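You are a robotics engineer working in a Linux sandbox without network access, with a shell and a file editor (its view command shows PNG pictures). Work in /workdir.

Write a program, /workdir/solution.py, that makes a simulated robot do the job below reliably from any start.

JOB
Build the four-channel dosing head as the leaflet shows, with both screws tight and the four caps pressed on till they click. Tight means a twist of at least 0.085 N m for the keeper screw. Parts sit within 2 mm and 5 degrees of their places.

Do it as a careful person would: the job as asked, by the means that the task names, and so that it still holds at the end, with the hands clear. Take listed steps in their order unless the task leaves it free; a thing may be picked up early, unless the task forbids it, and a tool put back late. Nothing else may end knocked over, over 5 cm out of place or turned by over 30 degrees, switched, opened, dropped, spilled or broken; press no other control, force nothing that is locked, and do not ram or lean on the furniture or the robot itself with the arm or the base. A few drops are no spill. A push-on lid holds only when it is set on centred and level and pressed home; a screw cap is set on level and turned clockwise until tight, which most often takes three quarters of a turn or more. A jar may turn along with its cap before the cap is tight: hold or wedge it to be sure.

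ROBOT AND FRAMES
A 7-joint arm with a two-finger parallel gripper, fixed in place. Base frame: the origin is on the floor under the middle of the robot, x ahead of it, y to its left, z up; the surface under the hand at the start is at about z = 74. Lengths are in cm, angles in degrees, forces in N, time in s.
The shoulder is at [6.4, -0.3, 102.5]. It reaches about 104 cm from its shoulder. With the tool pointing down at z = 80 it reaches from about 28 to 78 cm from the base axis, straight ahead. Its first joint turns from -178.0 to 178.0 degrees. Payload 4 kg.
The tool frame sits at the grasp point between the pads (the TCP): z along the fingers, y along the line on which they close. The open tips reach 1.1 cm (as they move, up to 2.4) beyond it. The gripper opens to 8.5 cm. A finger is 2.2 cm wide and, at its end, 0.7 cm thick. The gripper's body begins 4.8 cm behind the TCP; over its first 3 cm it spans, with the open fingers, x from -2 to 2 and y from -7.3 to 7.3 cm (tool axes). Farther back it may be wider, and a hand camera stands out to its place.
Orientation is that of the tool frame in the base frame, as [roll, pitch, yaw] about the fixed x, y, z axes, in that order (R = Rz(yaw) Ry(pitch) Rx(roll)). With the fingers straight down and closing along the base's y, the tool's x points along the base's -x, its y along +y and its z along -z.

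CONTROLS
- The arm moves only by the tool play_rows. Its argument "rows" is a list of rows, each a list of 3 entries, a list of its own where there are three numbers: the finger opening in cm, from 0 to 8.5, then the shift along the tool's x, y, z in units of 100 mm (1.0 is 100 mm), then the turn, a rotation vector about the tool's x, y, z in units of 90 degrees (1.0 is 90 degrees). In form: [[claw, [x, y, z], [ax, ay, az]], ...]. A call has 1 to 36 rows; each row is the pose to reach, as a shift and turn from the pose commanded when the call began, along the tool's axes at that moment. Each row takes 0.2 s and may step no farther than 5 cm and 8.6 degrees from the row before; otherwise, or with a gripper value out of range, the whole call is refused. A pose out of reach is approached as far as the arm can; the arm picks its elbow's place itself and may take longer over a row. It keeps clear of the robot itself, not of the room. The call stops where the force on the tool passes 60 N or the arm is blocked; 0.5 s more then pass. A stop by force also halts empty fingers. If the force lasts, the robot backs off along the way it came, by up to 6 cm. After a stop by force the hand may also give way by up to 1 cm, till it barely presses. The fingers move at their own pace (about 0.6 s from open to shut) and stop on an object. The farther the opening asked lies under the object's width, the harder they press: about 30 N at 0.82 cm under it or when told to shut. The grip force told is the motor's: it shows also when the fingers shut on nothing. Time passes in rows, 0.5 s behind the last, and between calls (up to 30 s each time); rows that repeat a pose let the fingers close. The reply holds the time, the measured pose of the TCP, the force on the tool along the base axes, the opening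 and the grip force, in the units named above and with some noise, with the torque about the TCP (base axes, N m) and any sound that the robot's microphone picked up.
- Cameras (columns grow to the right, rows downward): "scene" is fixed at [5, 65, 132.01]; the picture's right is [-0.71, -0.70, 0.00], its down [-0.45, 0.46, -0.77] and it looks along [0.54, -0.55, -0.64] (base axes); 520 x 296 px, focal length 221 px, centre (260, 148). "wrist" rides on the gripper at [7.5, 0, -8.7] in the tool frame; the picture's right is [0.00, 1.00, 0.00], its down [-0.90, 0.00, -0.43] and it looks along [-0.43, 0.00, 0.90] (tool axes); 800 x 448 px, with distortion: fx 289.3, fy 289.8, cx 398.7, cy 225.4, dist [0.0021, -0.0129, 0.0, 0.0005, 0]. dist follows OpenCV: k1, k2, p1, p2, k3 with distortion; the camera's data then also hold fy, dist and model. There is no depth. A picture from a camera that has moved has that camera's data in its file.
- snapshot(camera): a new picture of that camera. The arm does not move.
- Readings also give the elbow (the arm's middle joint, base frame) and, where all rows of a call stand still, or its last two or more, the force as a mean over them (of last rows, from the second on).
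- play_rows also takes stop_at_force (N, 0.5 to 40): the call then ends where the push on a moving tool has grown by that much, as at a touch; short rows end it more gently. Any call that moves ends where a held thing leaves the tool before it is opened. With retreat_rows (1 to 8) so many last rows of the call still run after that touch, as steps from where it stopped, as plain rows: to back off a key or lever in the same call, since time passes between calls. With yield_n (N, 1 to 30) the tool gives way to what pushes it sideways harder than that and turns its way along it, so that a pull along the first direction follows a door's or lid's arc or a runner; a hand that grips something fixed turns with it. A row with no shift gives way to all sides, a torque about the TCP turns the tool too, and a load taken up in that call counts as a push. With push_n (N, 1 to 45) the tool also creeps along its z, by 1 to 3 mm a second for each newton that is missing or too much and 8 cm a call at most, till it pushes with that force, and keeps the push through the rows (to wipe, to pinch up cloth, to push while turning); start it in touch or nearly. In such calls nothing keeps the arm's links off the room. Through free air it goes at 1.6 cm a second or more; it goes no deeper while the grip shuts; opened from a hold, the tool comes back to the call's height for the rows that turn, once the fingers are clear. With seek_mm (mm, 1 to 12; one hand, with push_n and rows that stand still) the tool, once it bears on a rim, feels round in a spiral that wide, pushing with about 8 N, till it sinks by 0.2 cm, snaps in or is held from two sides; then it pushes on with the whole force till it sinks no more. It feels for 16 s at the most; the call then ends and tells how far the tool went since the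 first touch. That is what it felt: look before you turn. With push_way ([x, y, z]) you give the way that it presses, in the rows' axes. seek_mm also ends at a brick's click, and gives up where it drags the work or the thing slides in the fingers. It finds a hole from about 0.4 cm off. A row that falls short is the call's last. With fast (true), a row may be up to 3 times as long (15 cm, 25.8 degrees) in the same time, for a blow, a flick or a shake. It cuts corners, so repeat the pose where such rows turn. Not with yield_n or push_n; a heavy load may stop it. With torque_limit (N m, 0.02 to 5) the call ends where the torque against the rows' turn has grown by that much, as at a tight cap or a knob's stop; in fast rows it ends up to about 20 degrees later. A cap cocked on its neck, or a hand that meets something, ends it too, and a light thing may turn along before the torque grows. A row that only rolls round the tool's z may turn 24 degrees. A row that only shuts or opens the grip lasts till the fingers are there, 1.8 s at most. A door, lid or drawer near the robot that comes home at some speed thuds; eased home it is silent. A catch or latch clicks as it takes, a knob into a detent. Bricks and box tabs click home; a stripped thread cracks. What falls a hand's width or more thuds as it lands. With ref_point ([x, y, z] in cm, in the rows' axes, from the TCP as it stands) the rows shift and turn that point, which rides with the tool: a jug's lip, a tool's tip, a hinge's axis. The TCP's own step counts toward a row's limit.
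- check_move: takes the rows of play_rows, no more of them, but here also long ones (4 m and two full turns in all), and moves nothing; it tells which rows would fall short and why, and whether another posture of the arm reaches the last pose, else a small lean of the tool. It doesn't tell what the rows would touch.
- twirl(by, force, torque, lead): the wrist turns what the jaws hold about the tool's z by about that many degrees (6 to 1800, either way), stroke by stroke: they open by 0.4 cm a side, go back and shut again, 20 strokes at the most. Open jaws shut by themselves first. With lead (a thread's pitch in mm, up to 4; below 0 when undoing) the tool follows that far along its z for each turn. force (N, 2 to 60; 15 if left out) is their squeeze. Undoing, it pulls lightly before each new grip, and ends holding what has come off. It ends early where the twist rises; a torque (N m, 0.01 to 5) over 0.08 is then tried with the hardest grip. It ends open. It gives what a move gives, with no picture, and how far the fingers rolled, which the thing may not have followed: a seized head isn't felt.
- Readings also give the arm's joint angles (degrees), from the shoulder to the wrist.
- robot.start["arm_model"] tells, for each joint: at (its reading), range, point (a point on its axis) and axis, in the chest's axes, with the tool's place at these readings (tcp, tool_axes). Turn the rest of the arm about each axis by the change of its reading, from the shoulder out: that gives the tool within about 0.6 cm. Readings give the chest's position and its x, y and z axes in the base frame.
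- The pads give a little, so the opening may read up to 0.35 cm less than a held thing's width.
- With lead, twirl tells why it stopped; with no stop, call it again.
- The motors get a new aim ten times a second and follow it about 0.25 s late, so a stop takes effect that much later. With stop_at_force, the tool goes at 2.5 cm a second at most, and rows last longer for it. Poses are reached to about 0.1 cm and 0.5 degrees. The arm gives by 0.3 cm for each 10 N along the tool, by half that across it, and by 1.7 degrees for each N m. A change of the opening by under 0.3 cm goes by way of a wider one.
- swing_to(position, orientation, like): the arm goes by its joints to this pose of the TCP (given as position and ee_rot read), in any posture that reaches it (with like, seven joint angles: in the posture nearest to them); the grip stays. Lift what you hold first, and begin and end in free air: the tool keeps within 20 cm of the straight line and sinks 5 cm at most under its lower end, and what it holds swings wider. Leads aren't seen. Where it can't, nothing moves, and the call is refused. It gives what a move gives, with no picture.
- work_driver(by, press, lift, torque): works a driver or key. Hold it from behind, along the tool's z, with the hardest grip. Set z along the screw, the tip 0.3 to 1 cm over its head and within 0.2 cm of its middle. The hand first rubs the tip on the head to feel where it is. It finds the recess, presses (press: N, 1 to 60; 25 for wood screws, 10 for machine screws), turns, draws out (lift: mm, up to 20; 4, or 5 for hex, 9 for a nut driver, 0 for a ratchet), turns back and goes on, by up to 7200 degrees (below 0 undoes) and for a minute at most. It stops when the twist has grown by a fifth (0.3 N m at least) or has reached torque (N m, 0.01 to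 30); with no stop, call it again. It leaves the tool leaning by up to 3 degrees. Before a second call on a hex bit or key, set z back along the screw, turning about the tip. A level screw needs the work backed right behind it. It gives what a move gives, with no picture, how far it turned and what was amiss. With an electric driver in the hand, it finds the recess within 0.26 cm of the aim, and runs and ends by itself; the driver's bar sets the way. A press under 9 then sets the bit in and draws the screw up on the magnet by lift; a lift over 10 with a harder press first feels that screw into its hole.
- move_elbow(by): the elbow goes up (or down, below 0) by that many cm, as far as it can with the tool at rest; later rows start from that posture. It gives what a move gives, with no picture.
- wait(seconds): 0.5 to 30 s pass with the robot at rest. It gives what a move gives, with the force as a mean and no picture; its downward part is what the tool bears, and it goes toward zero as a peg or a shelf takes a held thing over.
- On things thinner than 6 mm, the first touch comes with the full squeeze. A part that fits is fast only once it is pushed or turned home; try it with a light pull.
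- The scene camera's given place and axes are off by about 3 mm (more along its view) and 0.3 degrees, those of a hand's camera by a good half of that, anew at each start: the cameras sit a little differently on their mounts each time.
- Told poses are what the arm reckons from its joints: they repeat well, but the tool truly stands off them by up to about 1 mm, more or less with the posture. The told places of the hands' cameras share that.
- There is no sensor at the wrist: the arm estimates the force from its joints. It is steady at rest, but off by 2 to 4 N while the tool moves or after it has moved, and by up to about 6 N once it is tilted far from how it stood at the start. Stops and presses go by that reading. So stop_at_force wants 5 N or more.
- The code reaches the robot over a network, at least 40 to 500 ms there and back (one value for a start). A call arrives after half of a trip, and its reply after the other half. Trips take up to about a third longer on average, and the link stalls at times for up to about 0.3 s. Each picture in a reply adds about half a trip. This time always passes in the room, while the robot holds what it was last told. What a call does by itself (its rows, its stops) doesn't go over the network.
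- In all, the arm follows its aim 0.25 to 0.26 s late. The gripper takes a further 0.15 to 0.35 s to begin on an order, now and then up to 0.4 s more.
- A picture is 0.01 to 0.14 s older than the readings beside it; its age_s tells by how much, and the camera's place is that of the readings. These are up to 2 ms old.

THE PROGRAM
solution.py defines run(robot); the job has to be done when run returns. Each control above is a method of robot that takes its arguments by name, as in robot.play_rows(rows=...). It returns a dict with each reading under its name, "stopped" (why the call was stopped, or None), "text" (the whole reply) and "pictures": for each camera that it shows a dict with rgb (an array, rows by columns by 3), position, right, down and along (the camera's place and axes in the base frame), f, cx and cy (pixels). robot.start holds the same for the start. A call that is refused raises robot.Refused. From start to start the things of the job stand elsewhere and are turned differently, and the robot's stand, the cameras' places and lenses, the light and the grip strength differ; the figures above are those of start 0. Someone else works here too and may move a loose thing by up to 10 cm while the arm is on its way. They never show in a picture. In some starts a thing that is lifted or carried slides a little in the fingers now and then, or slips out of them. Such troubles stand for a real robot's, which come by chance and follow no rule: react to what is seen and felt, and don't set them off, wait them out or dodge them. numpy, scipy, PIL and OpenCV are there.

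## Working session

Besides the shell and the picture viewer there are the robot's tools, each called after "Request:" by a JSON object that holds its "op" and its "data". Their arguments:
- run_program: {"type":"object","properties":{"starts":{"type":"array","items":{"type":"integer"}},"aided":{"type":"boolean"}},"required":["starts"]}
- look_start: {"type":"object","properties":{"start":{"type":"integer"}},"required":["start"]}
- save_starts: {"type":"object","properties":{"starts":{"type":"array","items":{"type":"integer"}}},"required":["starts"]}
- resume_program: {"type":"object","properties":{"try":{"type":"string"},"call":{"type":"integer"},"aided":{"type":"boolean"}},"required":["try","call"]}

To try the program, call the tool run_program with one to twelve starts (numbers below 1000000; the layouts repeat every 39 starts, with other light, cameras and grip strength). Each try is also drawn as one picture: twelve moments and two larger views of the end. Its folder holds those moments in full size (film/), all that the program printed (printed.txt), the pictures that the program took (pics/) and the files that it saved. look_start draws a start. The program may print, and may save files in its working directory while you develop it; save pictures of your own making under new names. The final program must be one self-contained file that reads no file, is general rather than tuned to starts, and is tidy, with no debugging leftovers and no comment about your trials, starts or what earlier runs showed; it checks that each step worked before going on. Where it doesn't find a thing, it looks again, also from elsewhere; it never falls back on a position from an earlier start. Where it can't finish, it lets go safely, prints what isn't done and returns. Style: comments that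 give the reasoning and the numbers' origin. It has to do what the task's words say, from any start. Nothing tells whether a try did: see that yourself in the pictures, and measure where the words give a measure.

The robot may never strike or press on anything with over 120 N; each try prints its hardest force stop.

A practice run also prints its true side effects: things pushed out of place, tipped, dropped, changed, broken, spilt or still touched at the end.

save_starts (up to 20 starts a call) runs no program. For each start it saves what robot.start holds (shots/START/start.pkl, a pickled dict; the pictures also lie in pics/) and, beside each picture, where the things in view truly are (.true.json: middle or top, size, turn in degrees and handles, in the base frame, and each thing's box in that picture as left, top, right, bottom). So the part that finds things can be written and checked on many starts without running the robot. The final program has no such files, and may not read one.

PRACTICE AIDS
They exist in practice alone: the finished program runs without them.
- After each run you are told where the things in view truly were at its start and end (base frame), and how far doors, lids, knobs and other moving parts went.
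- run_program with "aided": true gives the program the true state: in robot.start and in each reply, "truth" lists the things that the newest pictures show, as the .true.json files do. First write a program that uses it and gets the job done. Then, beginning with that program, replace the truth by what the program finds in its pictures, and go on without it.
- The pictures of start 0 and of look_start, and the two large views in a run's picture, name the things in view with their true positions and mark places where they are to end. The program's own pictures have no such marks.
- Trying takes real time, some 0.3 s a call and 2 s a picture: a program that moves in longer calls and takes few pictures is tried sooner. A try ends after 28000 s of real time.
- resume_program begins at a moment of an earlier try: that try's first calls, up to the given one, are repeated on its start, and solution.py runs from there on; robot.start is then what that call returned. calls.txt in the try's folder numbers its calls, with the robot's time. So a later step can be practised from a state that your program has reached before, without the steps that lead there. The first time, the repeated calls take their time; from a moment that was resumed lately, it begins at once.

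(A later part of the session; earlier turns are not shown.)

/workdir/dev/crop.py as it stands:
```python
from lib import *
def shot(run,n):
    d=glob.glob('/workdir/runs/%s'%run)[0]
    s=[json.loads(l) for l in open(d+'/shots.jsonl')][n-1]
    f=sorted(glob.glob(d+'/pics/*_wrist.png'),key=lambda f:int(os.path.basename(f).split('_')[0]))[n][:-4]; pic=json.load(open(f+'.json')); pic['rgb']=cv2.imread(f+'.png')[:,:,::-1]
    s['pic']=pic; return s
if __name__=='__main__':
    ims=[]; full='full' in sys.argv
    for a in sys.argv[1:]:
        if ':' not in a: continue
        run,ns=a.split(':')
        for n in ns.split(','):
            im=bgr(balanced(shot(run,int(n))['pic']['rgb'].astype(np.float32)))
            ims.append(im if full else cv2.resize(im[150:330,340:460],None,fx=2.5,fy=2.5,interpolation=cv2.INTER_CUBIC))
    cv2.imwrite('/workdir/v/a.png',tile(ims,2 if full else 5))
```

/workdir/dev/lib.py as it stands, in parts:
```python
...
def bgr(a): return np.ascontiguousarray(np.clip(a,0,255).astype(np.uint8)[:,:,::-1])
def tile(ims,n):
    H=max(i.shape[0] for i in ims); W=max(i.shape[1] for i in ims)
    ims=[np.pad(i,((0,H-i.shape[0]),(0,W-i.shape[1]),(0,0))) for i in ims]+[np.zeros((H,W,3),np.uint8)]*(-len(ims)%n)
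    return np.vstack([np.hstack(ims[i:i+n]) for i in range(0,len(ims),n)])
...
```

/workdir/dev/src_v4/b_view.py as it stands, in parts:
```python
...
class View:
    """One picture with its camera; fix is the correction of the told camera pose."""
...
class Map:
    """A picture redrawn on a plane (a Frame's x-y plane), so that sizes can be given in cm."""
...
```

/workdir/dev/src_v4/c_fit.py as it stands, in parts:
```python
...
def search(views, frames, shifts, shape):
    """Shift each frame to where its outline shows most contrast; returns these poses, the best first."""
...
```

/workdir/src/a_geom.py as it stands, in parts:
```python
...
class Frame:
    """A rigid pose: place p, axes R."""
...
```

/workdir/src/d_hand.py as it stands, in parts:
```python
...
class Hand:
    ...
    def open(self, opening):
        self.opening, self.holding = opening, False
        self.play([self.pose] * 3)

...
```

```bash
cd /workdir/dev && cat > t30.py <<'E'
from crop import *
import sys
run=sys.argv[1]; ctr=np.array([float(a) for a in sys.argv[2].split(',')]); ims=[]
for n in map(int,sys.argv[3].split(',')):
    v=View(shot(run,n)['pic']); m=Map(v,Frame(ctr),5,5,30); im=bgr(m.rgb)
    cv2.drawMarker(im,(150,150),(0,0,255),cv2.MARKER_CROSS,14,1); cv2.putText(im,str(n),(5,20),0,0.7,(0,0,255),2); ims.append(im)
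cv2.imwrite('/workdir/v/a.png',tile(ims,5))
E
python t30.py 027_start101 44.8,-21.7,77.4 65,66,67,68,69,71,72,73,74,75,76,77,78,87,89; cat ../src/c_fit.py
```

```text
# ---------------------------------------------------------------- fitting outlines to pictures
class Outline:
    """Points on a part's edges, in its own frame: rows of place, outward way and the edge's own way."""

    def __init__(self, rows):
        self.rows = np.array(rows, float).reshape(-1, 3, 3)
        self.points, self.normals, self.tangents = self.rows.transpose(1, 0, 2)

    def __add__(self, other):
        return Outline(np.r_[self.rows, other.rows])

    def only(self, keep):
        return Outline(self.rows[keep])


def rim(radius, z=0.0, x=0.0, hole=False, n=24):
    ways = [flat(a) for a in np.arange(n) * 360.0 / n]
    return Outline([[w * radius + [x, 0, z], -w if hole else w, np.cross(UP, w)] for w in ways])


def holes(xs, radius, z=0.0, n=24):
    return Outline([rim(radius, z, x, True, n).rows for x in xs])


def openings(view, frame, xs, radius, thickness):
    """The arcs of a plate's upper and lower hole rims between which a view sees through it."""
    eye, seen = frame.local(view.cam.p), Outline([])
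    for x, (z, other) in itertools.product(xs, ((0, -thickness), (-thickness, 0))):
        ring = rim(radius, z, x, hole=True)
        through = ring.points + (ring.points - eye) * (other - z) / (z - eye[2])
        seen += ring.only(np.hypot(through[:, 0] - x, through[:, 1]) < radius - 0.02)
    return seen


def rectangle(length, width, z=0.0, corner=0.45, step=0.3):
    rows = []
    for side in (-1, 1):
        for x in np.linspace(-length / 2 + corner, length / 2 - corner, int(length / step)):
            rows.append([[x, side * width / 2, z], [0, side, 0], [1, 0, 0]])
        for y in np.linspace(-width / 2 + corner, width / 2 - corner, int(2 * width / step)):
            rows.append([[side * length / 2, y, z], [side, 0, 0], [0, 1, 0]])
    return Outline(rows)


def drum(radius, low, high, x=0.0):
    """Corner points of an upright cylinder."""
    return np.r_[rim(radius, low, x, n=36).points, rim(radius, high, x, n=36).points]


def block(length, width, low, high, corner=0.0, edge=0.0):
    """Corner points of a box; its upright edges are rounded by corner, the level ones by edge."""
    points = []
    for bend in np.radians([0, 30, 60, 90] if edge else [0]):
        inset, drop = edge * (1 - np.cos(bend)), edge * (1 - np.sin(bend))
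        for way in map(flat, np.arange(7.5, 360, 15.0)):
            p = np.sign(way) * [length / 2 - corner, width / 2 - corner, 0] + way * (corner - inset)
            points += [p + UP * (low + drop), p + UP * (high - drop)]
    return np.array(points)


def filled(corners, step):
    """Points all through a convex solid, about step apart."""
    pairs = np.array(list(itertools.combinations(corners, 2)))
    points = np.concatenate([corners] + [pairs[:, 0] * f + pairs[:, 1] * (1 - f) for f in np.linspace(0, 1, 24)])
    return points[np.unique(np.floor(points / step), axis=0, return_index=True)[1]]


def distance_from(solid, points):
    """Signed distance of points from an upright drum (a solid as long as it is wide) or block."""
    middle, half = (solid.max(0) + solid.min(0)) / 2, np.ptp(solid, axis=0) / 2
    out = np.abs(points - middle) - half
    if abs(half[0] - half[1]) < 0.01:
        out = np.c_[np.hypot(*(points - middle)[:, :2].T) - half[0], out[:, 2]]
    return np.linalg.norm(np.maximum(out, 0), axis=1) + np.minimum(out.max(1), 0)


def silhouette(view, frame, solids, hidden_by=(), spacing=2.0):
    """The outer outline that convex solids (corner points in a frame) show, a point every few pixels."""
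    eye = frame.local(view.cam.p)
    shown = [view.pixel(frame.world(s)).astype(np.float32) for s in list(solids) + list(hidden_by)]
    hulls = [cv2.convexHull(uv, returnPoints=False)[:, 0] for uv in shown]
    rows = []
    for i, solid in enumerate(solids):
        ring = np.r_[hulls[i], hulls[i][0]]
        run = np.r_[0, np.cumsum(np.linalg.norm(np.diff(shown[i][ring], axis=0), axis=1))]
        marks = np.arange(spacing / 2, run[-1], max(spacing, run[-1] / 160))
        k = np.searchsorted(run, marks) - 1
        first, tangents = solid[ring[k]], solid[ring[k + 1]] - solid[ring[k]]
        points = first + tangents * ((marks - run[k]) / (run[k + 1] - run[k]))[:, None]
        tangents /= np.linalg.norm(tangents, axis=1, keepdims=True)
        normals = np.cross(tangents, points - eye)
        normals /= np.linalg.norm(normals, axis=1, keepdims=True)
        normals *= np.sign((normals * (points - solid.mean(0))).sum(1))[:, None]
        others = [shown[j][hull] for j, hull in enumerate(hulls) if j != i]
        rows += [row for row, uv in zip(zip(points, normals, tangents), view.pixel(frame.world(points)))
                 if all(cv2.pointPolygonTest(other, tuple(uv), True) < -1 for other in others)]
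    return Outline(rows)


def crossings(view, frame, outline):
    """An outline's pixels, and the outward way across the edge at each."""
    points = frame.world(outline.points)
    uv = view.pixel(points)
    along = view.pixel(points + 0.01 * outline.tangents @ frame.R.T) - uv
    across = along[:, ::-1] * [1, -1] / np.maximum(np.linalg.norm(along, axis=1, keepdims=True), 1e-9)
    return uv, across * np.sign(((view.pixel(points + 0.01 * outline.normals @ frame.R.T) - uv) * across).sum(1))[:, None]


def search(views, frames, shifts, shape):
    """Shift each frame to where its outline shows most contrast; returns these poses, the best first."""
    found = []
    for frame in frames:
        score = np.zeros(len(shifts))
        for view in views:
            moves = (view.pixel(frame.p + shifts) - view.pixel(frame.p))[:, None, None]
            for outline, tint in shape(view, frame):
                if len(outline.rows):
                    uv, across = (a[::2, None] for a in crossings(view, frame, outline))
                    pairs = uv + across * [[-2.0], [2.0]] + moves   # two pixels within and without
                    fall = -np.diff(tint(view.colour_at(pairs)))[..., 0]
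                    score += ((np.clip(fall / 35, -0.5, 1) - 0.3) * view.free_at(pairs).all(-1)).sum(1)
        found.append((score.max(), frame.shifted(shifts[score.argmax()])))
    return [frame for _, frame in sorted(found, key=lambda pair: -pair[0])]


def trace(view, frame, outline, tint, reach):
    """Find each outline point's edge within reach (cm): where tint(colour) falls fastest going outward.

    Returns which points are in clear view, which have an edge, those edges' pixels and their outward normals."""
    uv, across = crossings(view, frame, outline)
    step = 0.35   # pixels
    n = int(reach * view.scale(frame.world(outline.points.mean(0))) / step) + 5
    line = uv[:, None] + across[:, None] * (np.arange(-n, n + 1) * step)[:, None]
    fall = -ndimage.gaussian_filter1d(tint(view.colour_at(line)), 1.5, axis=1, order=1, mode="nearest")
    fall *= ndimage.minimum_filter1d(view.free_at(line), 5, axis=1)
    best = fall[:, 4:-4].argmax(1) + 4
    before, peak, after = (fall[np.arange(len(best)), best + k] for k in (-1, 0, 1))
    shift = np.clip((before - after) / np.minimum(2 * (before - 2 * peak + after), -1e-6), -1, 1)
    # A fall of one grey level a step is a contrast of about seven levels, well over the pictures' grain.
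    clear = view.free_at(line[:, n - 4:n + 5]).all(1)
    found = clear & (peak > 1.0) & (peak >= before) & (peak >= after)
    edge = uv + across * ((best - n + shift) * step)[:, None]
    return clear, found, edge[found], across[found]


def moved(frame, x):
    """A frame shifted by x[:3] (cm) and turned by x[3:6] (degrees), in its own axes."""
    return frame @ Frame(x[:3], turn(x[3:6]))


def fit(views, frame, shape, slack, reaches=(0.4, 0.2, 0.1), mount_slack=(0,) * 6, swell=0.3):
    """Move a frame till a part's edges lie on those in the pictures.

    shape(view, frame) lists (outline, tint) pairs. slack is how far each of the frame's six freedoms is
    expected to be off (0 holds it); with mount_slack the views' cameras are corrected too.
    Returns the frame and the share of visible edge points that agree with it."""
    cams = [view.cam for view in views]
    # Blur shifts an edge toward its dark side by a part of a pixel, so each outline may swell (pixels).
    slack = np.r_[slack, mount_slack, [swell] * len(shape(views[0], frame))]
    free = np.nonzero(slack)[0]
    x = np.zeros(len(slack))
    for reach in reaches:
        now = moved(frame, x)
        sets, visible = [], 0
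        for view, cam in zip(views, cams):
            for k, (outline, tint) in enumerate(shape(view, now)):
                if len(outline.rows):
                    clear, found, uv, across = trace(view, now, outline, tint, reach)
                    sets.append((view, cam, k, outline.points[found], uv, across))
                    visible += clear.sum()
        if sum(len(s[3]) for s in sets) < 8:
            return frame, 0.0

        def misses(y):
            x[free] = y * slack[free]
            pose, mount = moved(frame, x), Frame(x[6:9], turn(x[9:12]))
            return np.concatenate([((v.pixel(pose.world(p), cam @ mount) - uv) * n).sum(1) + x[12 + k]
                                   for v, cam, k, p, uv, n in sets])

        y = x[free] / slack[free]
        for soft in (reach * views[0].scale(frame.p) / 3, 0.4):
            y = robust_solve(misses, y, max(soft, 0.4))
        agree = (np.abs(misses(y)) < 0.8).sum() / visible
        for view, cam in zip(views, cams):
            view.cam = moved(cam, x[6:12])
    return moved(frame, x), float(agree)


def robust_solve(misses, y, soft, rounds=5):
    """Gauss-Newton on pixel misses with Cauchy weights; y is in units of its expected size."""
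    for _ in range(rounds):
        r = misses(y)
        J = np.array([misses(y + 1e-3 * e) - r for e in np.eye(len(y))]).T / 1e-3
        w = 1 / (1 + (r / soft) ** 2)
        y = y - np.linalg.solve(J.T @ (J * w[:, None]) + np.eye(len(y)), J.T @ (w * r) + y)
    return y
```

View /workdir/v/a.png

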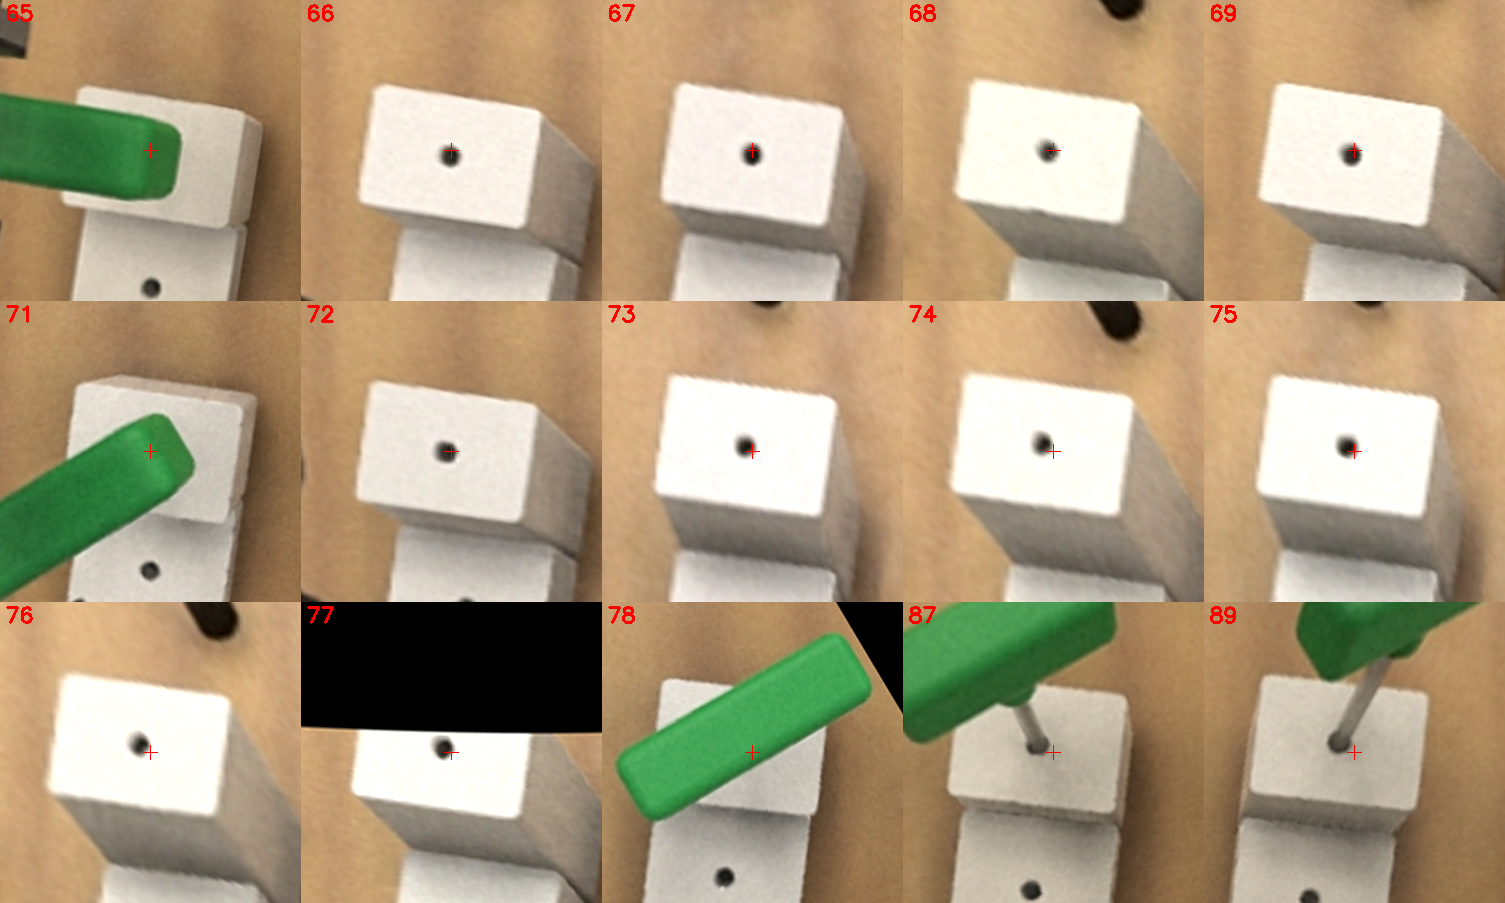

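```bash
cd /workdir && grep -c REGRIP runs/02[3-7]*/log.txt | grep -v ':0'; python - <<'E'
import glob,re
for f in sorted(glob.glob('runs/02[37]_*/log.txt')):
    L=open(f).read().split('\n'); o=[]
    ins=[l for l in L if 'inspected' in l]
    for a,b in zip(ins[::2],ins[1::2]):
        v=re.findall(r'-?\d+\.\d*',b.split('inspected')[1])
        o.append('%s%s'%(v[3],'!' if float(v[0])<0.6 else ''))
    d=[l for l in L if ' drive ' in l and 'mount' not in l]
    print(f[5:17],len(d),sum('no recess' in l for l in d),' '.join(o))
E
```

```text
runs/024_start22/log.txt:1
runs/025_start1/log.txt:1
runs/025_start3/log.txt:1
runs/025_start36/log.txt:1
runs/025_start37/log.txt:1
runs/025_start5/log.txt:8
runs/027_start100/log.txt:1
runs/027_start101/log.txt:19
runs/027_start103/log.txt:2
runs/027_start104/log.txt:1
runs/027_start106/log.txt:3
023_start10/ 11 1 -0.59! 0.28 -0.04 -0.23 0.02 -0.05! -0.16
023_start13/ 10 0 -0.31! 0.01 0.14 -0.05 -0.01 -0.09 0.01
023_start15/ 14 5 -0.44 0.23 -0.29 -0.36 -0. -0.13 0. -0. -0.36 0.03
023_start16/ 11 1 -0.41! 0.36 0.05 0.03 0.05 -0.04 0.05!
023_start18/ 11 1 0.37! 0.03 -0.01 -0.01 0.04 0.15 0.25
023_start19/ 0 0 -0.01! 0.09
023_start2/l 13 3 -0.34 0.06 0.01 -0.06 0.01 0. -0.08 0.07 0.59 0.18
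023_start21/ 14 3 0.! 0.14 0.01 -0.05 -0.07 -0.06 -0.1 -0.09
023_start7/l 11 3 -0. -0.25! -0.08 -0.07 -0. -0.73
023_start8/l 11 0 -0.24! 0.11 -0.01 0.01 0.03 -0.04 0.04 -0.19! -0.17
027_start100 9 0 -0.57 0.03 0.04 -0.71 -0. -0.25 -0.66 -0.02
027_start101 5 2 -0.15 -0.88 -0.06 -0.18 -0.29 -0.87! -0.2!
027_start102 16 3 -0.19 0.02 0.01 -0.04 0.03 0.04 -0.05 0.03 -0.03 0.02 -0.16 0.1 0.03 0.06 -0.1 0.01 0.03
027_start103 14 3 -0.3 -0. -0.49 -0.54! -0.06! -0.45 -0.7 -0.08 -0.66 -0.04 0.01 0.06 0. -0.07
027_start104 15 2 -0.21 -0.06 0.03 -1.08 -0.06 -0.19 -0.01 -0.01 0. 0. 0.01 -0.21 -0.08 -0.99 -0.11 -0.2 -0.07 -0.2 -0.03 -0.17 -0.4
027_start105 8 0 -0.23 -0. -0.03 -0.06
027_start106 17 6 -0.21 -0.06 -0.54 -0.48! -0.02! -0.25 -0.28 -0.02 -0.12 0.05 0.02 -0.38! -0.13! -0.16 -0.02 -0.01 -0.29 0.08 -0.61! -0.03! -0.2 -0.02
027_start107 20 6 -0.29 0.01 -0.1 0.06 -0.02 -0.02 0.01 -0.01 0.01 0.01 0. -0.04 0. 0.01 -0.01 -0.03 0.02 0.01 -0.
027_start108 10 1 -0.22 0.04 0. -0.01 -0.04 0.03 -0.01
027_start109 22 8 -0.25 -0.02 0.04 0. -0.03 -0. 0.02 -0.01 0.04 -0.02 0.03 -0.03 0.02 0. -0.03 0.01 -0.01 0.05 -0.02 0.03 -0.02 -0.03
```

```bash
cd /workdir && for s in 102 107; do echo $s; grep -E ' drive -?6|TROUBLE| head ' runs/027_start$s/log.txt | sed -e 's/the twist has grown[^0-9]*/TIGHT /' -e 's/the bit has found no recess/NOREC/' | cut -c1-170; done
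```

```text
102
 554 c194 p46  head 1.0 [ 6.89 -0.09  2.  ] tip [ 0.1  -0.06 11.16]
 617 c198 p46  drive 6.9 None 498.0 498.0 [ 6.84 -0.36  1.59] [-0.62  1.15  0.  ] [  8.  46. -42.  63.  29.  82. -21.]
 631 c204 p48  head 1.0 [-6.9   0.01  2.  ] tip [ 0.13 -0.14 11.14]
 699 c207 p48  drive -6.9 NOREC 0.0 0.0 [-6.3   0.11  1.73] [-0.49 -2.6   0.  ] [ 10.  56. -78.  73.  56.  90.  80.]
 713 c213 p50  head 1.0 [-6.91  0.01  2.  ] tip [ 0.1  -0.17 11.14]
 779 c215 p50  drive -6.9 NOREC 0.0 0.0 [-6.44  0.18  1.72] [-0.47 -2.26  0.  ] [ 10.  55. -76.  72.  55.  89.  85.]
 793 c221 p52  head 1.0 [-6.9   0.01  2.  ] tip [ 0.1  -0.16 11.17]
 856 c223 p52  drive -6.9 None 483.0 483.0 [-6.78  0.39  2.04] [ 2.49 -1.85  0.  ] [  39.   33.   -3.   76.    1.   68. -168.]
 872 c229 p54  head 1.0 [-6.91  0.05  1.87] tip [ 0.15 -0.13 11.14]
 938 c233 p54  drive -6.9 None 504.0 987.0 [-6.83  0.56  2.  ] [ 3.36 -2.42  0.  ] [  44.   32.    7.   78.   -5.   66. -171.]
 954 c239 p56  head 1.0 [-6.91  0.05  1.73] tip [ 0.18 -0.11 11.1 ]
1012 c241 p56  drive -6.9 None 71.0 1058.0 [-7.17  0.99  1.28] [ 3.55 -2.55  0.  ] [  44.   33.    5.   78.   -4.   65. -174.]
1029 c248 p58  head 1.0 [-6.88  0.07  1.71] tip [ 0.14 -0.06 11.15]
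1068 c250 p58  drive -6.9 the bit has left its recess 363.0 1421.0 [-6.55 -0.39  0.62] [3.64 0.75 0.  ] [  30.   35.  -14.   77.    5.   67. -146.]
1083 c256 p60  head 1.0 [-6.93  0.05  1.61] tip [ 0.24 -0.1  11.11]
1141 c260 p60  drive -6.9 it turns freely and follows no thread 596.0 2017.0 [-6.92  1.31  1.23] [ 2.07 -1.88  0.  ] [  38.   35.   -6.   74.    4.   68. -174.]
1142 c261 p60  TROUBLE the driver does not take hold of the screw [47.62 36.53 97.55] [42.2, 34.2, 2.2, 72.0, -1.7, 71.0, -170.0]
1158 c267 p62  head 1.0 [-6.92 -0.    1.5 ] tip [ 0.24 -0.1  11.15]
1176 c269 p62  drive -6.9 TIGHT 105.0 105.0 [-6.88  0.29  0.82] [ 2.57 -0.53  0.  ] [  55.   36.   27.   77.  -18.   69. -111.]
1191 c275 p64  head 1.0 [-6.94  0.02  1.5 ] tip [ 0.22 -0.13 11.12]
1247 c278 p64  drive -6.9 None -198.0 -198.0 [-6.62 -0.13  0.98] [-1.94 -1.04  0.  ] [ 64.  40.  42.  74. -24.  76.  98.]
1260 c284 p66  head 0.91 [ 6.9  -0.09  1.86] tip [ 0.08 -0.08 11.29]
1326 c286 p66  drive 6.9 None 504.0 504.0 [7.02 0.21 1.79] [ 1.67 -1.45  0.  ] [  26.   37.   -1.   69.   -0.   72. -163.]
1344 c293 p68  head 1.0 [ 6.88 -0.07  1.72] tip [ 0.22 -0.14 11.19]
1410 c297 p68  drive 6.9 None 269.0 773.0 [7.15 0.23 1.51] [ 1.56 -1.96  0.  ] [  29.   37.    6.   69.   -4.   71. -170.]
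1428 c304 p70  head 1.0 [ 6.87 -0.06  1.65] tip [ 0.26 -0.13 11.15]
1446 c306 p70  drive 6.9 TIGHT 90.0 863.0 [6.87 0.18 0.94] [2.42 0.51 0.  ] [ 37.  40.  23.  68. -18.  75. -79.]
1460 c312 p72  head 1.0 [-6.91  0.01  1.56] tip [ 0.24 -0.1  11.09]
1526 c314 p72  drive -6.9 NOREC 0.0 0.0 [-6.45 -0.12  1.41] [-1.4  -2.09  0.  ] [ 10.  59. -82.  72.  61.  94.  72.]
1541 c320 p74  head 1.0 [-6.91  0.05  1.56] tip [ 0.25 -0.08 11.19]
1608 c322 p74  drive -6.9 TIGHT 0.0 0.0 [-6.56  0.1   0.84] [-0.81 -2.48  0.  ] [ 10.  56. -76.  73.  56.  88.  88.]
1623 c328 p76  head 0.97 [ 6.87 -0.1   1.5 ] tip [ 0.27 -0.16 11.18]
1647 c330 p76  drive 6.9 TIGHT 5.0 5.0 [6.73 0.03 0.93] [0.96 2.84 0.  ] [ 26.  41.  -0.  63.  -2.  78. -42.]
107
 495 c188 p46  head 1.0 [ 6.86 -0.03  2.  ] tip [ 0.12 -0.03 11.19]
 562 c191 p46  drive 6.9 NOREC 0.0 0.0 [7.06 0.24 1.72] [-0.94 -1.76  0.  ] [ -8.  57. -82.  77.  58.  91.  68.]
 576 c197 p48  head 1.0 [6.88 0.01 2.  ] tip [ 0.14 -0.08 11.18]
 632 c200 p48  drive 6.9 None 498.0 498.0 [ 6.77 -0.22  1.55] [0.32 1.87 0.  ] [  6.  38. -35.  75.  20.  74. -50.]
 643 c206 p50  head 1.0 [-6.91  0.01  2.  ] tip [ 0.14 -0.13 11.28]
 708 c208 p50  drive -6.9 NOREC 0.0 0.0 [-6.13 -0.2   1.68] [-1.2  -1.48  0.  ] [ 12.  38. -52.  83.  32.  74.  77.]
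 720 c214 p52  head 1.0 [-6.92  0.02  2.  ] tip [ 0.16 -0.1  11.22]
 780 c217 p52  drive -6.9 None 614.0 614.0 [-6.62  0.05  1.91] [ 0.89 -1.33  0.  ] [  58.   29.   28.   86.  -14.   67. -174.]
 831 c218 p52  drive -6.9 None 908.0 1522.0 [-6.72  0.09  1.77] [ 1.49 -1.34  0.  ] [  42.   27.    2.   86.   -2.   64. -174.]
 846 c224 p54  head 1.0 [-6.91  0.03  1.58] tip [ 0.22 -0.1  11.24]
 915 c226 p54  drive -6.9 None 111.0 1633.0 [-6.66  0.06  1.43] [ 1.14 -1.55  0.  ] [  67.   32.   42.   88.  -23.   68. -174.]
 930 c233 p56  head 1.0 [-6.9   0.03  1.55] tip [ 0.19 -0.07 11.26]
 947 c235 p56  drive -6.9 TIGHT 72.0 1705.0 [-6.97  0.16  0.77] [1.65 0.5  0.  ] [ 55.  30.  24.  86. -15.  66. -91.]
 961 c236 p56  drive -6.9 None -199.0 -199.0 [-6.62 -0.    0.91] [-0.8  -1.84  0.  ] [ 23.  32. -29.  85.  19.  67.  95.]
 973 c242 p58  head 1.0 [6.88 0.   1.86] tip [ 0.19 -0.09 11.25]
1038 c244 p58  drive 6.9 NOREC 0.0 0.0 [7.57 0.02 1.5 ] [-2.33 -1.14  0.  ] [ -7.  61. -87.  75.  63.  97.  63.]
1051 c250 p60  head 1.0 [6.88 0.01 1.86] tip [ 0.22 -0.09 11.25]
1116 c252 p60  drive 6.9 NOREC 0.0 0.0 [6.98 0.12 1.44] [-1.98 -1.76  0.  ] [  6.  38. -39.  77.  26.  73.  96.]
1129 c258 p62  head 1.0 [6.87 0.03 1.86] tip [ 0.19 -0.11 11.25]
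1194 c260 p62  drive 6.9 NOREC 0.0 0.0 [7.31 0.02 1.49] [-1.63 -2.11  0.  ] [ -8.  59. -85.  77.  61.  93.  87.]
1209 c266 p64  head 1.0 [6.89 0.05 1.86] tip [ 0.22 -0.1  11.24]
1265 c269 p64  drive 6.9 it turns freely and follows no thread 626.0 626.0 [7.13 0.98 1.3 ] [ 1.19 -1.97  0.  ] [  28.   32.    5.   79.   -3.   67. -169.]
1266 c270 p64  TROUBLE the driver does not take hold of the screw [53.88 22.9  97.83] [28.2, 31.3, 5.0, 76.6, -3.1, 69.9, -169.4]
1283 c277 p66  head 1.0 [ 6.88 -0.03  1.69] tip [ 0.22 -0.11 11.24]
1348 c279 p66  drive 6.9 None 279.0 279.0 [7.15 0.16 1.45] [ 0.28 -2.14  0.  ] [  41.   33.   26.   81.  -14.   68. -173.]
1364 c286 p68  head 1.0 [6.87 0.05 1.61] tip [ 0.2  -0.1  11.28]
1430 c289 p68  drive 6.9 NOREC 0.0 279.0 [ 7.25 -0.02  0.94] [-1.06 -1.7   0.  ] [ -9.  60. -86.  78.  62.  93.  82.]
1445 c295 p70  head 1.0 [6.88 0.02 1.61] tip [ 0.24 -0.11 11.28]
1506 c297 p70  drive 6.9 TIGHT 76.0 355.0 [ 6.9  -0.17  0.88] [-2.07  0.87  0.  ] [ 19.  35. -13.  76.  10.  72.  14.]
1517 c303 p72  head 1.0 [-6.91  0.04  1.56] tip [ 0.21 -0.12 11.27]
1563 c307 p72  drive -6.9 TIGHT 5.0 5.0 [-7.06  0.13  0.88] [1.66 1.35 0.  ] [   4.   47.  -68.   83.   42.   78. -114.]
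1577 c313 p74  head 1.0 [ 6.9  -0.03  1.5 ] tip [ 0.26 -0.11 11.28]
1652 c317 p74  drive 6.9 it turns freely and follows no thread 534.0 534.0 [7.88 0.8  1.23] [ 0.81 -3.3   0.  ] [  30.   32.    8.   80.   -4.   65. -174.]
1668 c324 p76  head 1.0 [ 6.89 -0.01  1.5 ] tip [ 0.29 -0.11 11.3 ]
1732 c327 p76  drive 6.9 None 574.0 1108.0 [7.67 0.81 1.16] [ 1.39 -3.73  0.  ] [  27.   31.    3.   82.   -1.   64. -172.]
1748 c334 p78  head 1.0 [ 6.88 -0.02  1.5 ] tip [ 0.31 -0.09 11.28]
1764 c336 p78  drive 6.9 TIGHT 5.0 1113.0 [6.75 0.02 0.89] [1.61 2.51 0.  ] [ 28.  34.   8.  76.  -7.  72. -38.]
1776 c342 p80  head 1.0 [-6.92 -0.02  1.5 ] tip [ 0.29 -0.07 11.27]
1800 c345 p80  drive -6.9 TIGHT 5.0 5.0 [-7.04 -0.08  0.87] [0.12 3.13 0.  ] [ 38.  31.  -1.  82.  -2.  70. -24.]
```

```bash
cd /workdir && cat > dev/drv.py <<'E'
import glob,re,sys,numpy as np
rows=[]
for f in sorted(glob.glob('/workdir/runs/%s/log.txt'%sys.argv[1])):
    last=None; k=0
    for l in open(f):
        if ' head ' in l and 'tip' in l:
            v=[float(x) for x in re.findall(r'-?\d+\.\d*',l.split('head')[1])]; last=v; fresh=True
        elif re.search(r' drive -?6\.9',l) and last:
            v=[float(x) for x in re.findall(r'-?\d+\.\d*',l[l.index('['):])]
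            x=float(l.split('drive')[1].split()[0]); t=re.findall(r'-?\d+\.\d*',l[:l.index('[')])[-2]
            lat=np.hypot(v[0]-last[1],v[1]-last[2])
            o='N' if 'no recess' in l else 'T' if 'twist has' in l else 'ok' if 'None' in l else 'X'
            if o=='ok' and lat>0.6: o='off'
            rows.append((f.split('/')[3],fresh,o,last[4],last[5],last[6],lat,v[2]-last[3],float(t),np.hypot(v[3],v[4]),x)); fresh=False
import collections
for fr in (True,False): print('fresh',fr,collections.Counter(r[2] for r in rows if r[1]==fr))
F=[r for r in rows if r[1]]
for name,key,edges in (('ex',lambda r:r[3],(-1,-0.15,-0.05,0.05,0.15,0.25,1)),('ey',lambda r:r[4],(-1,-0.12,-0.06,0,0.06,0.12,1)),('e',lambda r:np.hypot(r[3],r[4]),(0,0.08,0.14,0.2,0.3,1)),('x',lambda r:r[10],(-9,0,9))):
    print(name,[ '%.2f:%d/%d'%(a,sum(r[2] not in('ok','T') for r in F if a<=key(r)<b),sum(a<=key(r)<b for r in F)) for a,b in zip(edges,edges[1:])])
T=np.array([r[6:8] for r in rows if r[2]=='T']); print('tight lat',np.percentile(T[:,0],[50,90,97,100]).round(2),'dz',np.percentile(T[:,1],[0,3,50,97,100]).round(2))
T=np.array([r[6:8] for r in rows if r[2] in('ok','off')]); print('ok lat',np.sort(T[:,0])[-25:].round(2))
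E
python dev/drv.py '02[0-7]_*'; cat src/d_hand.py | sed -n 60,208p
```

```text
fresh True Counter({'ok': 67, 'N': 46, 'T': 46, 'off': 11, 'X': 5})
fresh False Counter({'ok': 34, 'T': 22, 'off': 7, 'N': 2, 'X': 2})
ex ['-1.00:3/8', '-0.15:3/10', '-0.05:8/20', '0.05:14/46', '0.15:23/62', '0.25:11/29']
ey ['-1.00:12/29', '-0.12:21/64', '-0.06:7/25', '0.00:6/17', '0.06:12/30', '0.12:4/10']
e ['0.00:0/7', '0.08:15/39', '0.14:12/44', '0.20:31/71', '0.30:4/14']
x ['-9.00:29/84', '0.00:33/91']
tight lat [0.18 0.31 0.35 0.47] dz [-1.21 -1.16 -0.68 -0.23 -0.02]
ok lat [0.38 0.39 0.4  0.4  0.51 0.52 0.54 0.67 0.71 0.73 0.75 0.76 0.79 0.81
 0.89 0.97 0.98 0.99 1.09 1.1  1.13 1.19 1.26 1.27 1.31]


def camera_at(eye, yaw, pitch=0.0):
    R = tool_down(yaw, pitch)
    return Frame(eye - R @ CAMERA, R)


def straight(start, goal, step):
    """Poses along a straight line, as far apart as rows may be (8.6 degrees) or step."""
    twist = rotvec(start.R.T @ goal.R)
    n = int(np.ceil(max(norm(goal.p - start.p) / step, norm(twist) / 7.5, 1)))
    return [Frame(start.p + (goal.p - start.p) * k / n, start.R @ turn(twist * k / n)) for k in range(1, n + 1)]


class Hand:
    def __init__(self, robot):
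        self.robot, self.reply = robot, robot.start
        self.shoulder = robot.start["chest position"] + vec(robot.start["arm_model"]["point"][0][0], 0, 0)
        self.opening = WIDE_OPEN
        self.holding = self.clicked = False
        self.fix = None   # how the camera truly sits on its mount

    @property
    def pose(self):
        return Frame(self.reply["position"], Rotation.from_euler("xyz", self.reply["ee_rot"], degrees=True).as_matrix())

    @property
    def gap(self):
        return self.reply["finger_gap"]

    def call(self, control, **arguments):
        """Use a control. Returns why it was cut short, or None."""
        try:
            self.reply = getattr(self.robot, control)(**arguments)
        except self.robot.Refused as refusal:
            raise Trouble("%s was refused: %s" % (control, refusal))
        stopped = self.reply["stopped"]
        self.clicked |= "snap" in self.reply["text"]
        if self.holding and "left the tool" in (stopped or ""):
            self.reply = self.robot.wait(seconds=1.0)   # emptied fingers need a moment to shut
        if self.holding and self.gap < 0.15:
            self.holding = False
            raise Trouble("the part slipped out of the fingers")
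        return stopped

    def look(self):
        view = View(self.robot.snapshot(camera="wrist")["pictures"]["wrist"], self.fix)
        view.hide([self.pose.world(solid) for solid in hand_solids(self.gap)])
        return view

    def bearing(self, p):
        return heading(p - self.shoulder)

    def posture(self, pose):
        """The seven joint angles for a pose with the elbow straight up, or None if the elbow would be near a stop."""
        wrist = pose.world([0, 0, -WRIST]) - self.shoulder
        span, out = norm(wrist), flat(heading(wrist))
        if not 28 < span < 71.5:
            return None
        rise = np.arcsin(wrist[2] / span)
        upper, lower = (rise + side * np.arccos((span ** 2 + a ** 2 - b ** 2) / (2 * span * a))
                        for side, a, b in ((1, UPPER_ARM, FOREARM), (-1, FOREARM, UPPER_ARM)))
        forearm, left = out * np.cos(lower) + UP * np.sin(lower), np.cross(UP, out)
        x, _, z = pose.R.T
        hinge = np.cross(forearm, z)
        return [heading(wrist), 90 - np.degrees(upper), 0.0, np.degrees(upper - lower),
                heading([hinge @ left, -z @ left]), angle(forearm, z), heading([x @ np.cross(z, hinge), x @ hinge])]

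    def reaches(self, pose, roll=160):
        """Whether the arm gets there with its wrist joints clear of their stops (117 and 175) and of lying in line."""
        q = self.posture(pose)
        return q is not None and abs(q[4]) < 100 and 20 < q[5] < 108 and abs(q[6]) <= roll

    def within_reach(self, pose):
        """The pose, its fingers leaned outward (or inward) just as far as the arm needs to get there."""
        axis = np.cross(flat(self.bearing(pose.p)), UP)
        leaned = (Frame(pose.p, turn(axis * lean * side) @ pose.R) for lean in range(0, 45, 4) for side in (1, -1))
        return next((q for q in leaned if self.reaches(q, 180)), pose)

    def arc(self, start, goal):
        """Poses from start to goal round the shoulder, along which the wrist never rolls through its stop."""
        def polar(pose, roll):
            yaw, lean = yaw_and_lean(pose.R)
            bearing = self.bearing(pose.p)
            twist = roll + wrap(yaw - bearing - roll)
            return np.r_[norm((pose.p - self.shoulder)[:2]), bearing, pose.p[2], twist, spin(-bearing) @ lean]

        def pose_at(c):
            return Frame(at_height(self.shoulder + c[0] * flat(c[1]), c[2]), turn(spin(c[1]) @ c[4:]) @ tool_down(c[1] + c[3]))

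        a, b = polar(start, self.reply["joint angles"][6]), polar(goal, (self.posture(goal) or [0])[-1])
        fine = [pose_at(a + (b - a) * f) for f in np.linspace(0, 1, 9)]
        rows = max(max(norm(q.p - p.p) / 3.0, norm(rotvec(p.R.T @ q.R)) / 7.5) for p, q in zip(fine, fine[1:]))
        return [pose_at(a + (b - a) * f) for f in np.linspace(0, 1, int(np.ceil(8 * rows)) + 2)]

    def play(self, poses, **options):
        """Go through poses, one row each. Returns why the call was cut short, or None."""
        here = self.pose
        rows = [[self.opening, (here.local(q.p) / 10).tolist(), (rotvec(here.R.T @ q.R) / 90).tolist()] for q in poses]
        return self.call("play_rows", rows=rows, **options)

    def follow(self, poses):
        """Go through free air."""
        for first in range(0, len(poses), 36):
            batch = poses[first:first + 36]
            stopped = self.play(batch)
            if stopped or norm(self.pose.p - batch[-1].p) > 1.0:
                raise Blocked("a move fell short: %s" % stopped)

    def line(self, goal, step=2.5):
        self.follow(straight(self.pose, goal, step) + [goal])

    def rise(self, by, step=2.0):
        self.line(self.pose.shifted(UP * by), step)

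    def feel(self, way, step, force):
        """Move by way till something pushes back with force; returns whether it did.

        A stop comes 0.25 s late and the arm gives 0.3 cm for 10 N, so each 0.1 cm of step adds 4 N."""
        poses = straight(self.pose, self.pose.shifted(way), step)
        return any(self.play(poses[first:first + 36], stop_at_force=force) for first in range(0, len(poses), 36))

    def land(self, goal, point, tolerance=0.05):
        """Come down on a pose so that a point of the tool is within tolerance of its place, sideways.

        Friction in the joints leaves up to 1 mm, the same each time for the same approach; so it is repeated."""
        lead = UP + 0.25 * np.cross(UP, flat(self.bearing(goal.p)))
        aim = goal
        for _ in range(3):
            self.follow(straight(self.pose, aim.shifted(lead), 2.0) + [aim.shifted(lead * f) for f in (1, 0.7, 0.4, 0.15, 0, 0)])
            error = goal.world(point) - self.pose.world(point)
            if norm(error[:2]) < tolerance:
                break
            aim = Frame(self.pose.p + 0.6 * error, self.pose.R)

    def straighten(self, goal):
        """Swing by the joints to a pose, with the elbow straight up."""
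        angles = Rotation.from_matrix(goal.R).as_euler("xyz", degrees=True)
        self.call("swing_to", position=goal.p.tolist(), orientation=angles.tolist(), like=list(map(float, self.posture(goal))))

    def open(self, opening):
        self.opening, self.holding = opening, False
        self.play([self.pose] * 3)

    def grip(self):
        """Shut the fingers with their full force. Returns whether they hold something."""
        self.open(0.0)
        self.holding = self.gap > 0.2
        return self.holding
```

```bash
cd /workdir && grep -E 'TROUBLE|examined|fish|snatch|leads|== mount|set down|touched' runs/027_start104/log.txt | sed -n '/mount blue plunger/,/drive bar/p' | cut -c1-200; python dev/ev.py '027_*' 2>&1 | tail -14 | cut -c1-200
```

```text
1637 c399 p99  == mount blue plunger -4.5
1924 c485 p119 leads [([36.9, 27.7, 75.0], 0.97), ([39.4, 24.6, 90.3], 0.47), ([39.2, 24.8, 89.3], 0.46)] 0
1955 c492 p122 examined 0.39 3 [37.06 26.87 74.77] [ 0.49 -0.87  0.07] [0.   0.39 0.32 0.3  0.24]
1980 c497 p124 examined 0.64 3 [37.22 27.16 74.78] [ 0.48 -0.87  0.08] [0.   0.64 0.31 0.5  0.32]
1980 c497 p124 fish [-0.56 -8.04  0.3 ] [ 8.   -0.16  0.  ] (0.0, array([0., 0., 0.])) [ 45.  29.   0. 109.   0.  43. -45.]
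2026 c511 p127 fish in [0.02 0.   0.  ] [-0.4, 1.5, 2.0]
2035 c513 p127 fished [ 0.04 -0.04  0.  ] [-1.2, 2.5, 2.3]
2039 c514 p127 TROUBLE the blue plunger first had to be pushed out of a tight place [41.35 23.41 94.44] [31.8, 21.5, -2.1, 99.6, 0.9, 58.7, -34.6]
2098 c542 p136 leads [([38.6, 28.4, 74.9], 0.98), ([40.3, 25.2, 90.0], 0.46)] 0
2131 c549 p139 examined 0.54 3 [38.8  27.97 74.62] [ 0.66 -0.74  0.1 ] [0.   0.54 0.39 0.46 0.  ]
2131 c549 p139 fish [ 5.33 -6.58  0.3 ] [-8.92 -4.53  0.  ] (0.0, array([0., 0., 0.])) [ 37.  31.   0. 105.   0.  44. -37.]
2184 c563 p142 fish in [0.07 0.02 0.05] [-0.1, 1.7, 1.0]
2195 c565 p142 fished [0.07 0.06 0.04] [-0.4, 2.0, 0.9]
2199 c566 p142 TROUBLE the blue plunger first had to be pushed out of a tight place [31.4  29.12 95.26] [49.2, 16.5, 0.7, 105.4, -0.3, 58.1, -48.5]
2258 c594 p151 leads [([37.6, 29.1, 74.9], 0.97), ([39.6, 32.6, 82.8], 0.58), ([39.9, 25.5, 90.3], 0.46)] 0
2290 c601 p154 examined 0.52 3 [37.76 28.7  74.47] [ 0.64 -0.77  0.07] [0.   0.49 0.24 0.52 0.  ]
2290 c601 p154 fish [ 4.02 -6.68  0.3 ] [-9.86 -1.67  0.  ] (29.999999999999996, array([0., 0., 0.])) [ 39.  30.   0. 106.   0.  44.  -9.]
2341 c615 p157 fish in [-0.01  0.    0.02] [-0.6, 2.3, 1.6]
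2352 c617 p157 fished [ 0.03 -0.02 -0.01] [-0.7, 2.7, 1.8]
2356 c618 p157 TROUBLE the blue plunger first had to be pushed out of a tight place [31.99 32.93 94.58] [56.0, 20.8, 5.9, 100.5, -2.4, 58.8, -19.3]
2418 c646 p166 leads [([33.9, 27.3, 75.0], 0.98), ([37.4, 24.5, 89.6], 0.57), ([31.6, 30.4, 90.1], 0.49)] 0
2449 c653 p169 examined 0.51 3 [33.93 26.34 74.87] [ 0.48 -0.88  0.06] [0.   0.51 0.19 0.33 0.19]
2449 c653 p169 fish [  3.01 -11.34   0.39] [-9.6   2.82  0.  ] (0.0, array([0., 0., 0.])) [ 39.  26.   0. 114.   0.  40. -39.]
2498 c667 p172 fish in [ 0.01 -0.03  1.6 ] [-1.1, 1.9, 2.1]
2510 c669 p172 fished [ 0.08 -0.01  1.68] [-0.3, 2.4, 1.6]
2514 c670 p172 TROUBLE the blue plunger first had to be pushed out of a tight place [31.3  32.96 96.18] [71.2, 19.9, 25.5, 100.2, -9.6, 61.8, -42.3]
2574 c697 p181 leads [([33.8, 27.2, 75.0], 0.97), ([37.4, 24.5, 89.9], 0.58), ([31.5, 30.3, 90.0], 0.5)] 0
2606 c704 p184 examined 0.5 3 [33.91 26.41 74.82] [ 0.47 -0.88  0.07] [0.   0.5  0.23 0.   0.  ]
2606 c704 p184 fish [  2.94 -11.32   0.33] [-9.58  2.86  0.  ] (29.999999999999996, array([0., 0., 0.])) [ 40.  26.   0. 114.   0.  40. -10.]
2656 c718 p187 fish in [-0.05  0.   -0.02] [-0.9, 1.9, 1.4]
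2667 c720 p187 fished [-0.05  0.07 -0.08] [0.1, 2.7, 1.5]
2672 c721 p187 TROUBLE the blue plunger first had to be pushed out of a tight place [31.2  33.22 94.46] [67.1, 20.8, 19.5, 101.7, -7.9, 58.5, -14.7]
2735 c750 p196 leads [([29.0, 35.4, 75.0], 0.99), ([28.6, 35.4, 90.0], 0.46)] 0
2771 c758 p199 examined 0.55 3 [29.23 34.55 74.44] [ 0.62 -0.78  0.07] [0.   0.41 0.34 0.55 0.27]
2771 c758 p199 snatch 1.33 (138.16034401073244, array([-16.01, -17.88,   0.  ])) 1.69 [-0.  -0.  -0.6] [-1.82  1.63  5.48] [ 73.  45.   0. 104.  31.  46.  40.]
2794 c762 p199 touched [ 0.01 -0.03  0.  ]
2796 c763 p199 snatched 1.48 [-0.1, 3.5, 1.0]
2808 c767 p199 set down [ 0.    0.01 -0.3 ] stopped in row 29: the force on the tool changed by as much as was asked; the commanded pose now lies on the row's line, as far along as the tool got
2831 c775 p202 examined 0.53 3 [20.21 37.35 74.36] [ 0.92 -0.38  0.06] [0.   0.37 0.   0.53 0.  ]
2831 c775 p202 snatch 0.8 (157.55742194380542, array([17.48, 42.32,  0.  ])) 1.5 [-0.   -0.   -1.15] [ 1.99 -0.82  2.09] [ 39.  54.   0. 105. -48.  58. 158.]
2855 c779 p202 touched [ 0.06 -0.01  0.06]
2856 c780 p202 snatched 1.48 [-1.7, 1.5, -0.5]
2907 c796 p202 == mount yellow plunger -1.5
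2961 c816 p205 == mount yellow plunger 1.5
3014 c835 p208 == mount blue plunger 4.5
3064 c855 p211 == mount drive bar 0
02 c485 p124 blue plunger 4.5 [] 135s ex1 sn0 pk0 TR0 ok
02 c566 p149 cap -4.5 [] 130s ex1 sn0 pk0 TR0 ok
03 c183 p42 driver [] 1003s ex0 sn0 pk0 TR0 ok
04 c49 p16 yellow barrel -1.5 [] 137s ex1 sn0 pk0 TR1 ok
04 c145 p38 keeper plate 0 [] 157s ex1 sn0 pk0 TR1 ok
04 c258 p68 driver [] 922s ex0 sn0 pk0 TR0 ok
04 c399 p99 blue plunger -4.5 [] 1269s ex8 sn2 pk7 TR5 ok
05 c111 p25 keeper plate 0 [] 228s ex1 sn0 pk0 TR0 ok
05 c243 p69 driver [] 469s ex0 sn0 pk0 TR0 FAIL
06 c178 p43 driver [] 1374s ex0 sn0 pk0 TR1 ok
06 c451 p102 yellow plunger 1.5 [] 135s ex1 sn0 pk0 TR0 ok
07 c175 p42 driver [] 1385s ex0 sn0 pk0 TR1 ok
09 c187 p42 driver [] 1676s ex0 sn0 pk0 TR1 ok
09 c555 p121 cap -1.5 [] 125s ex1 sn0 pk0 TR0 ok
```

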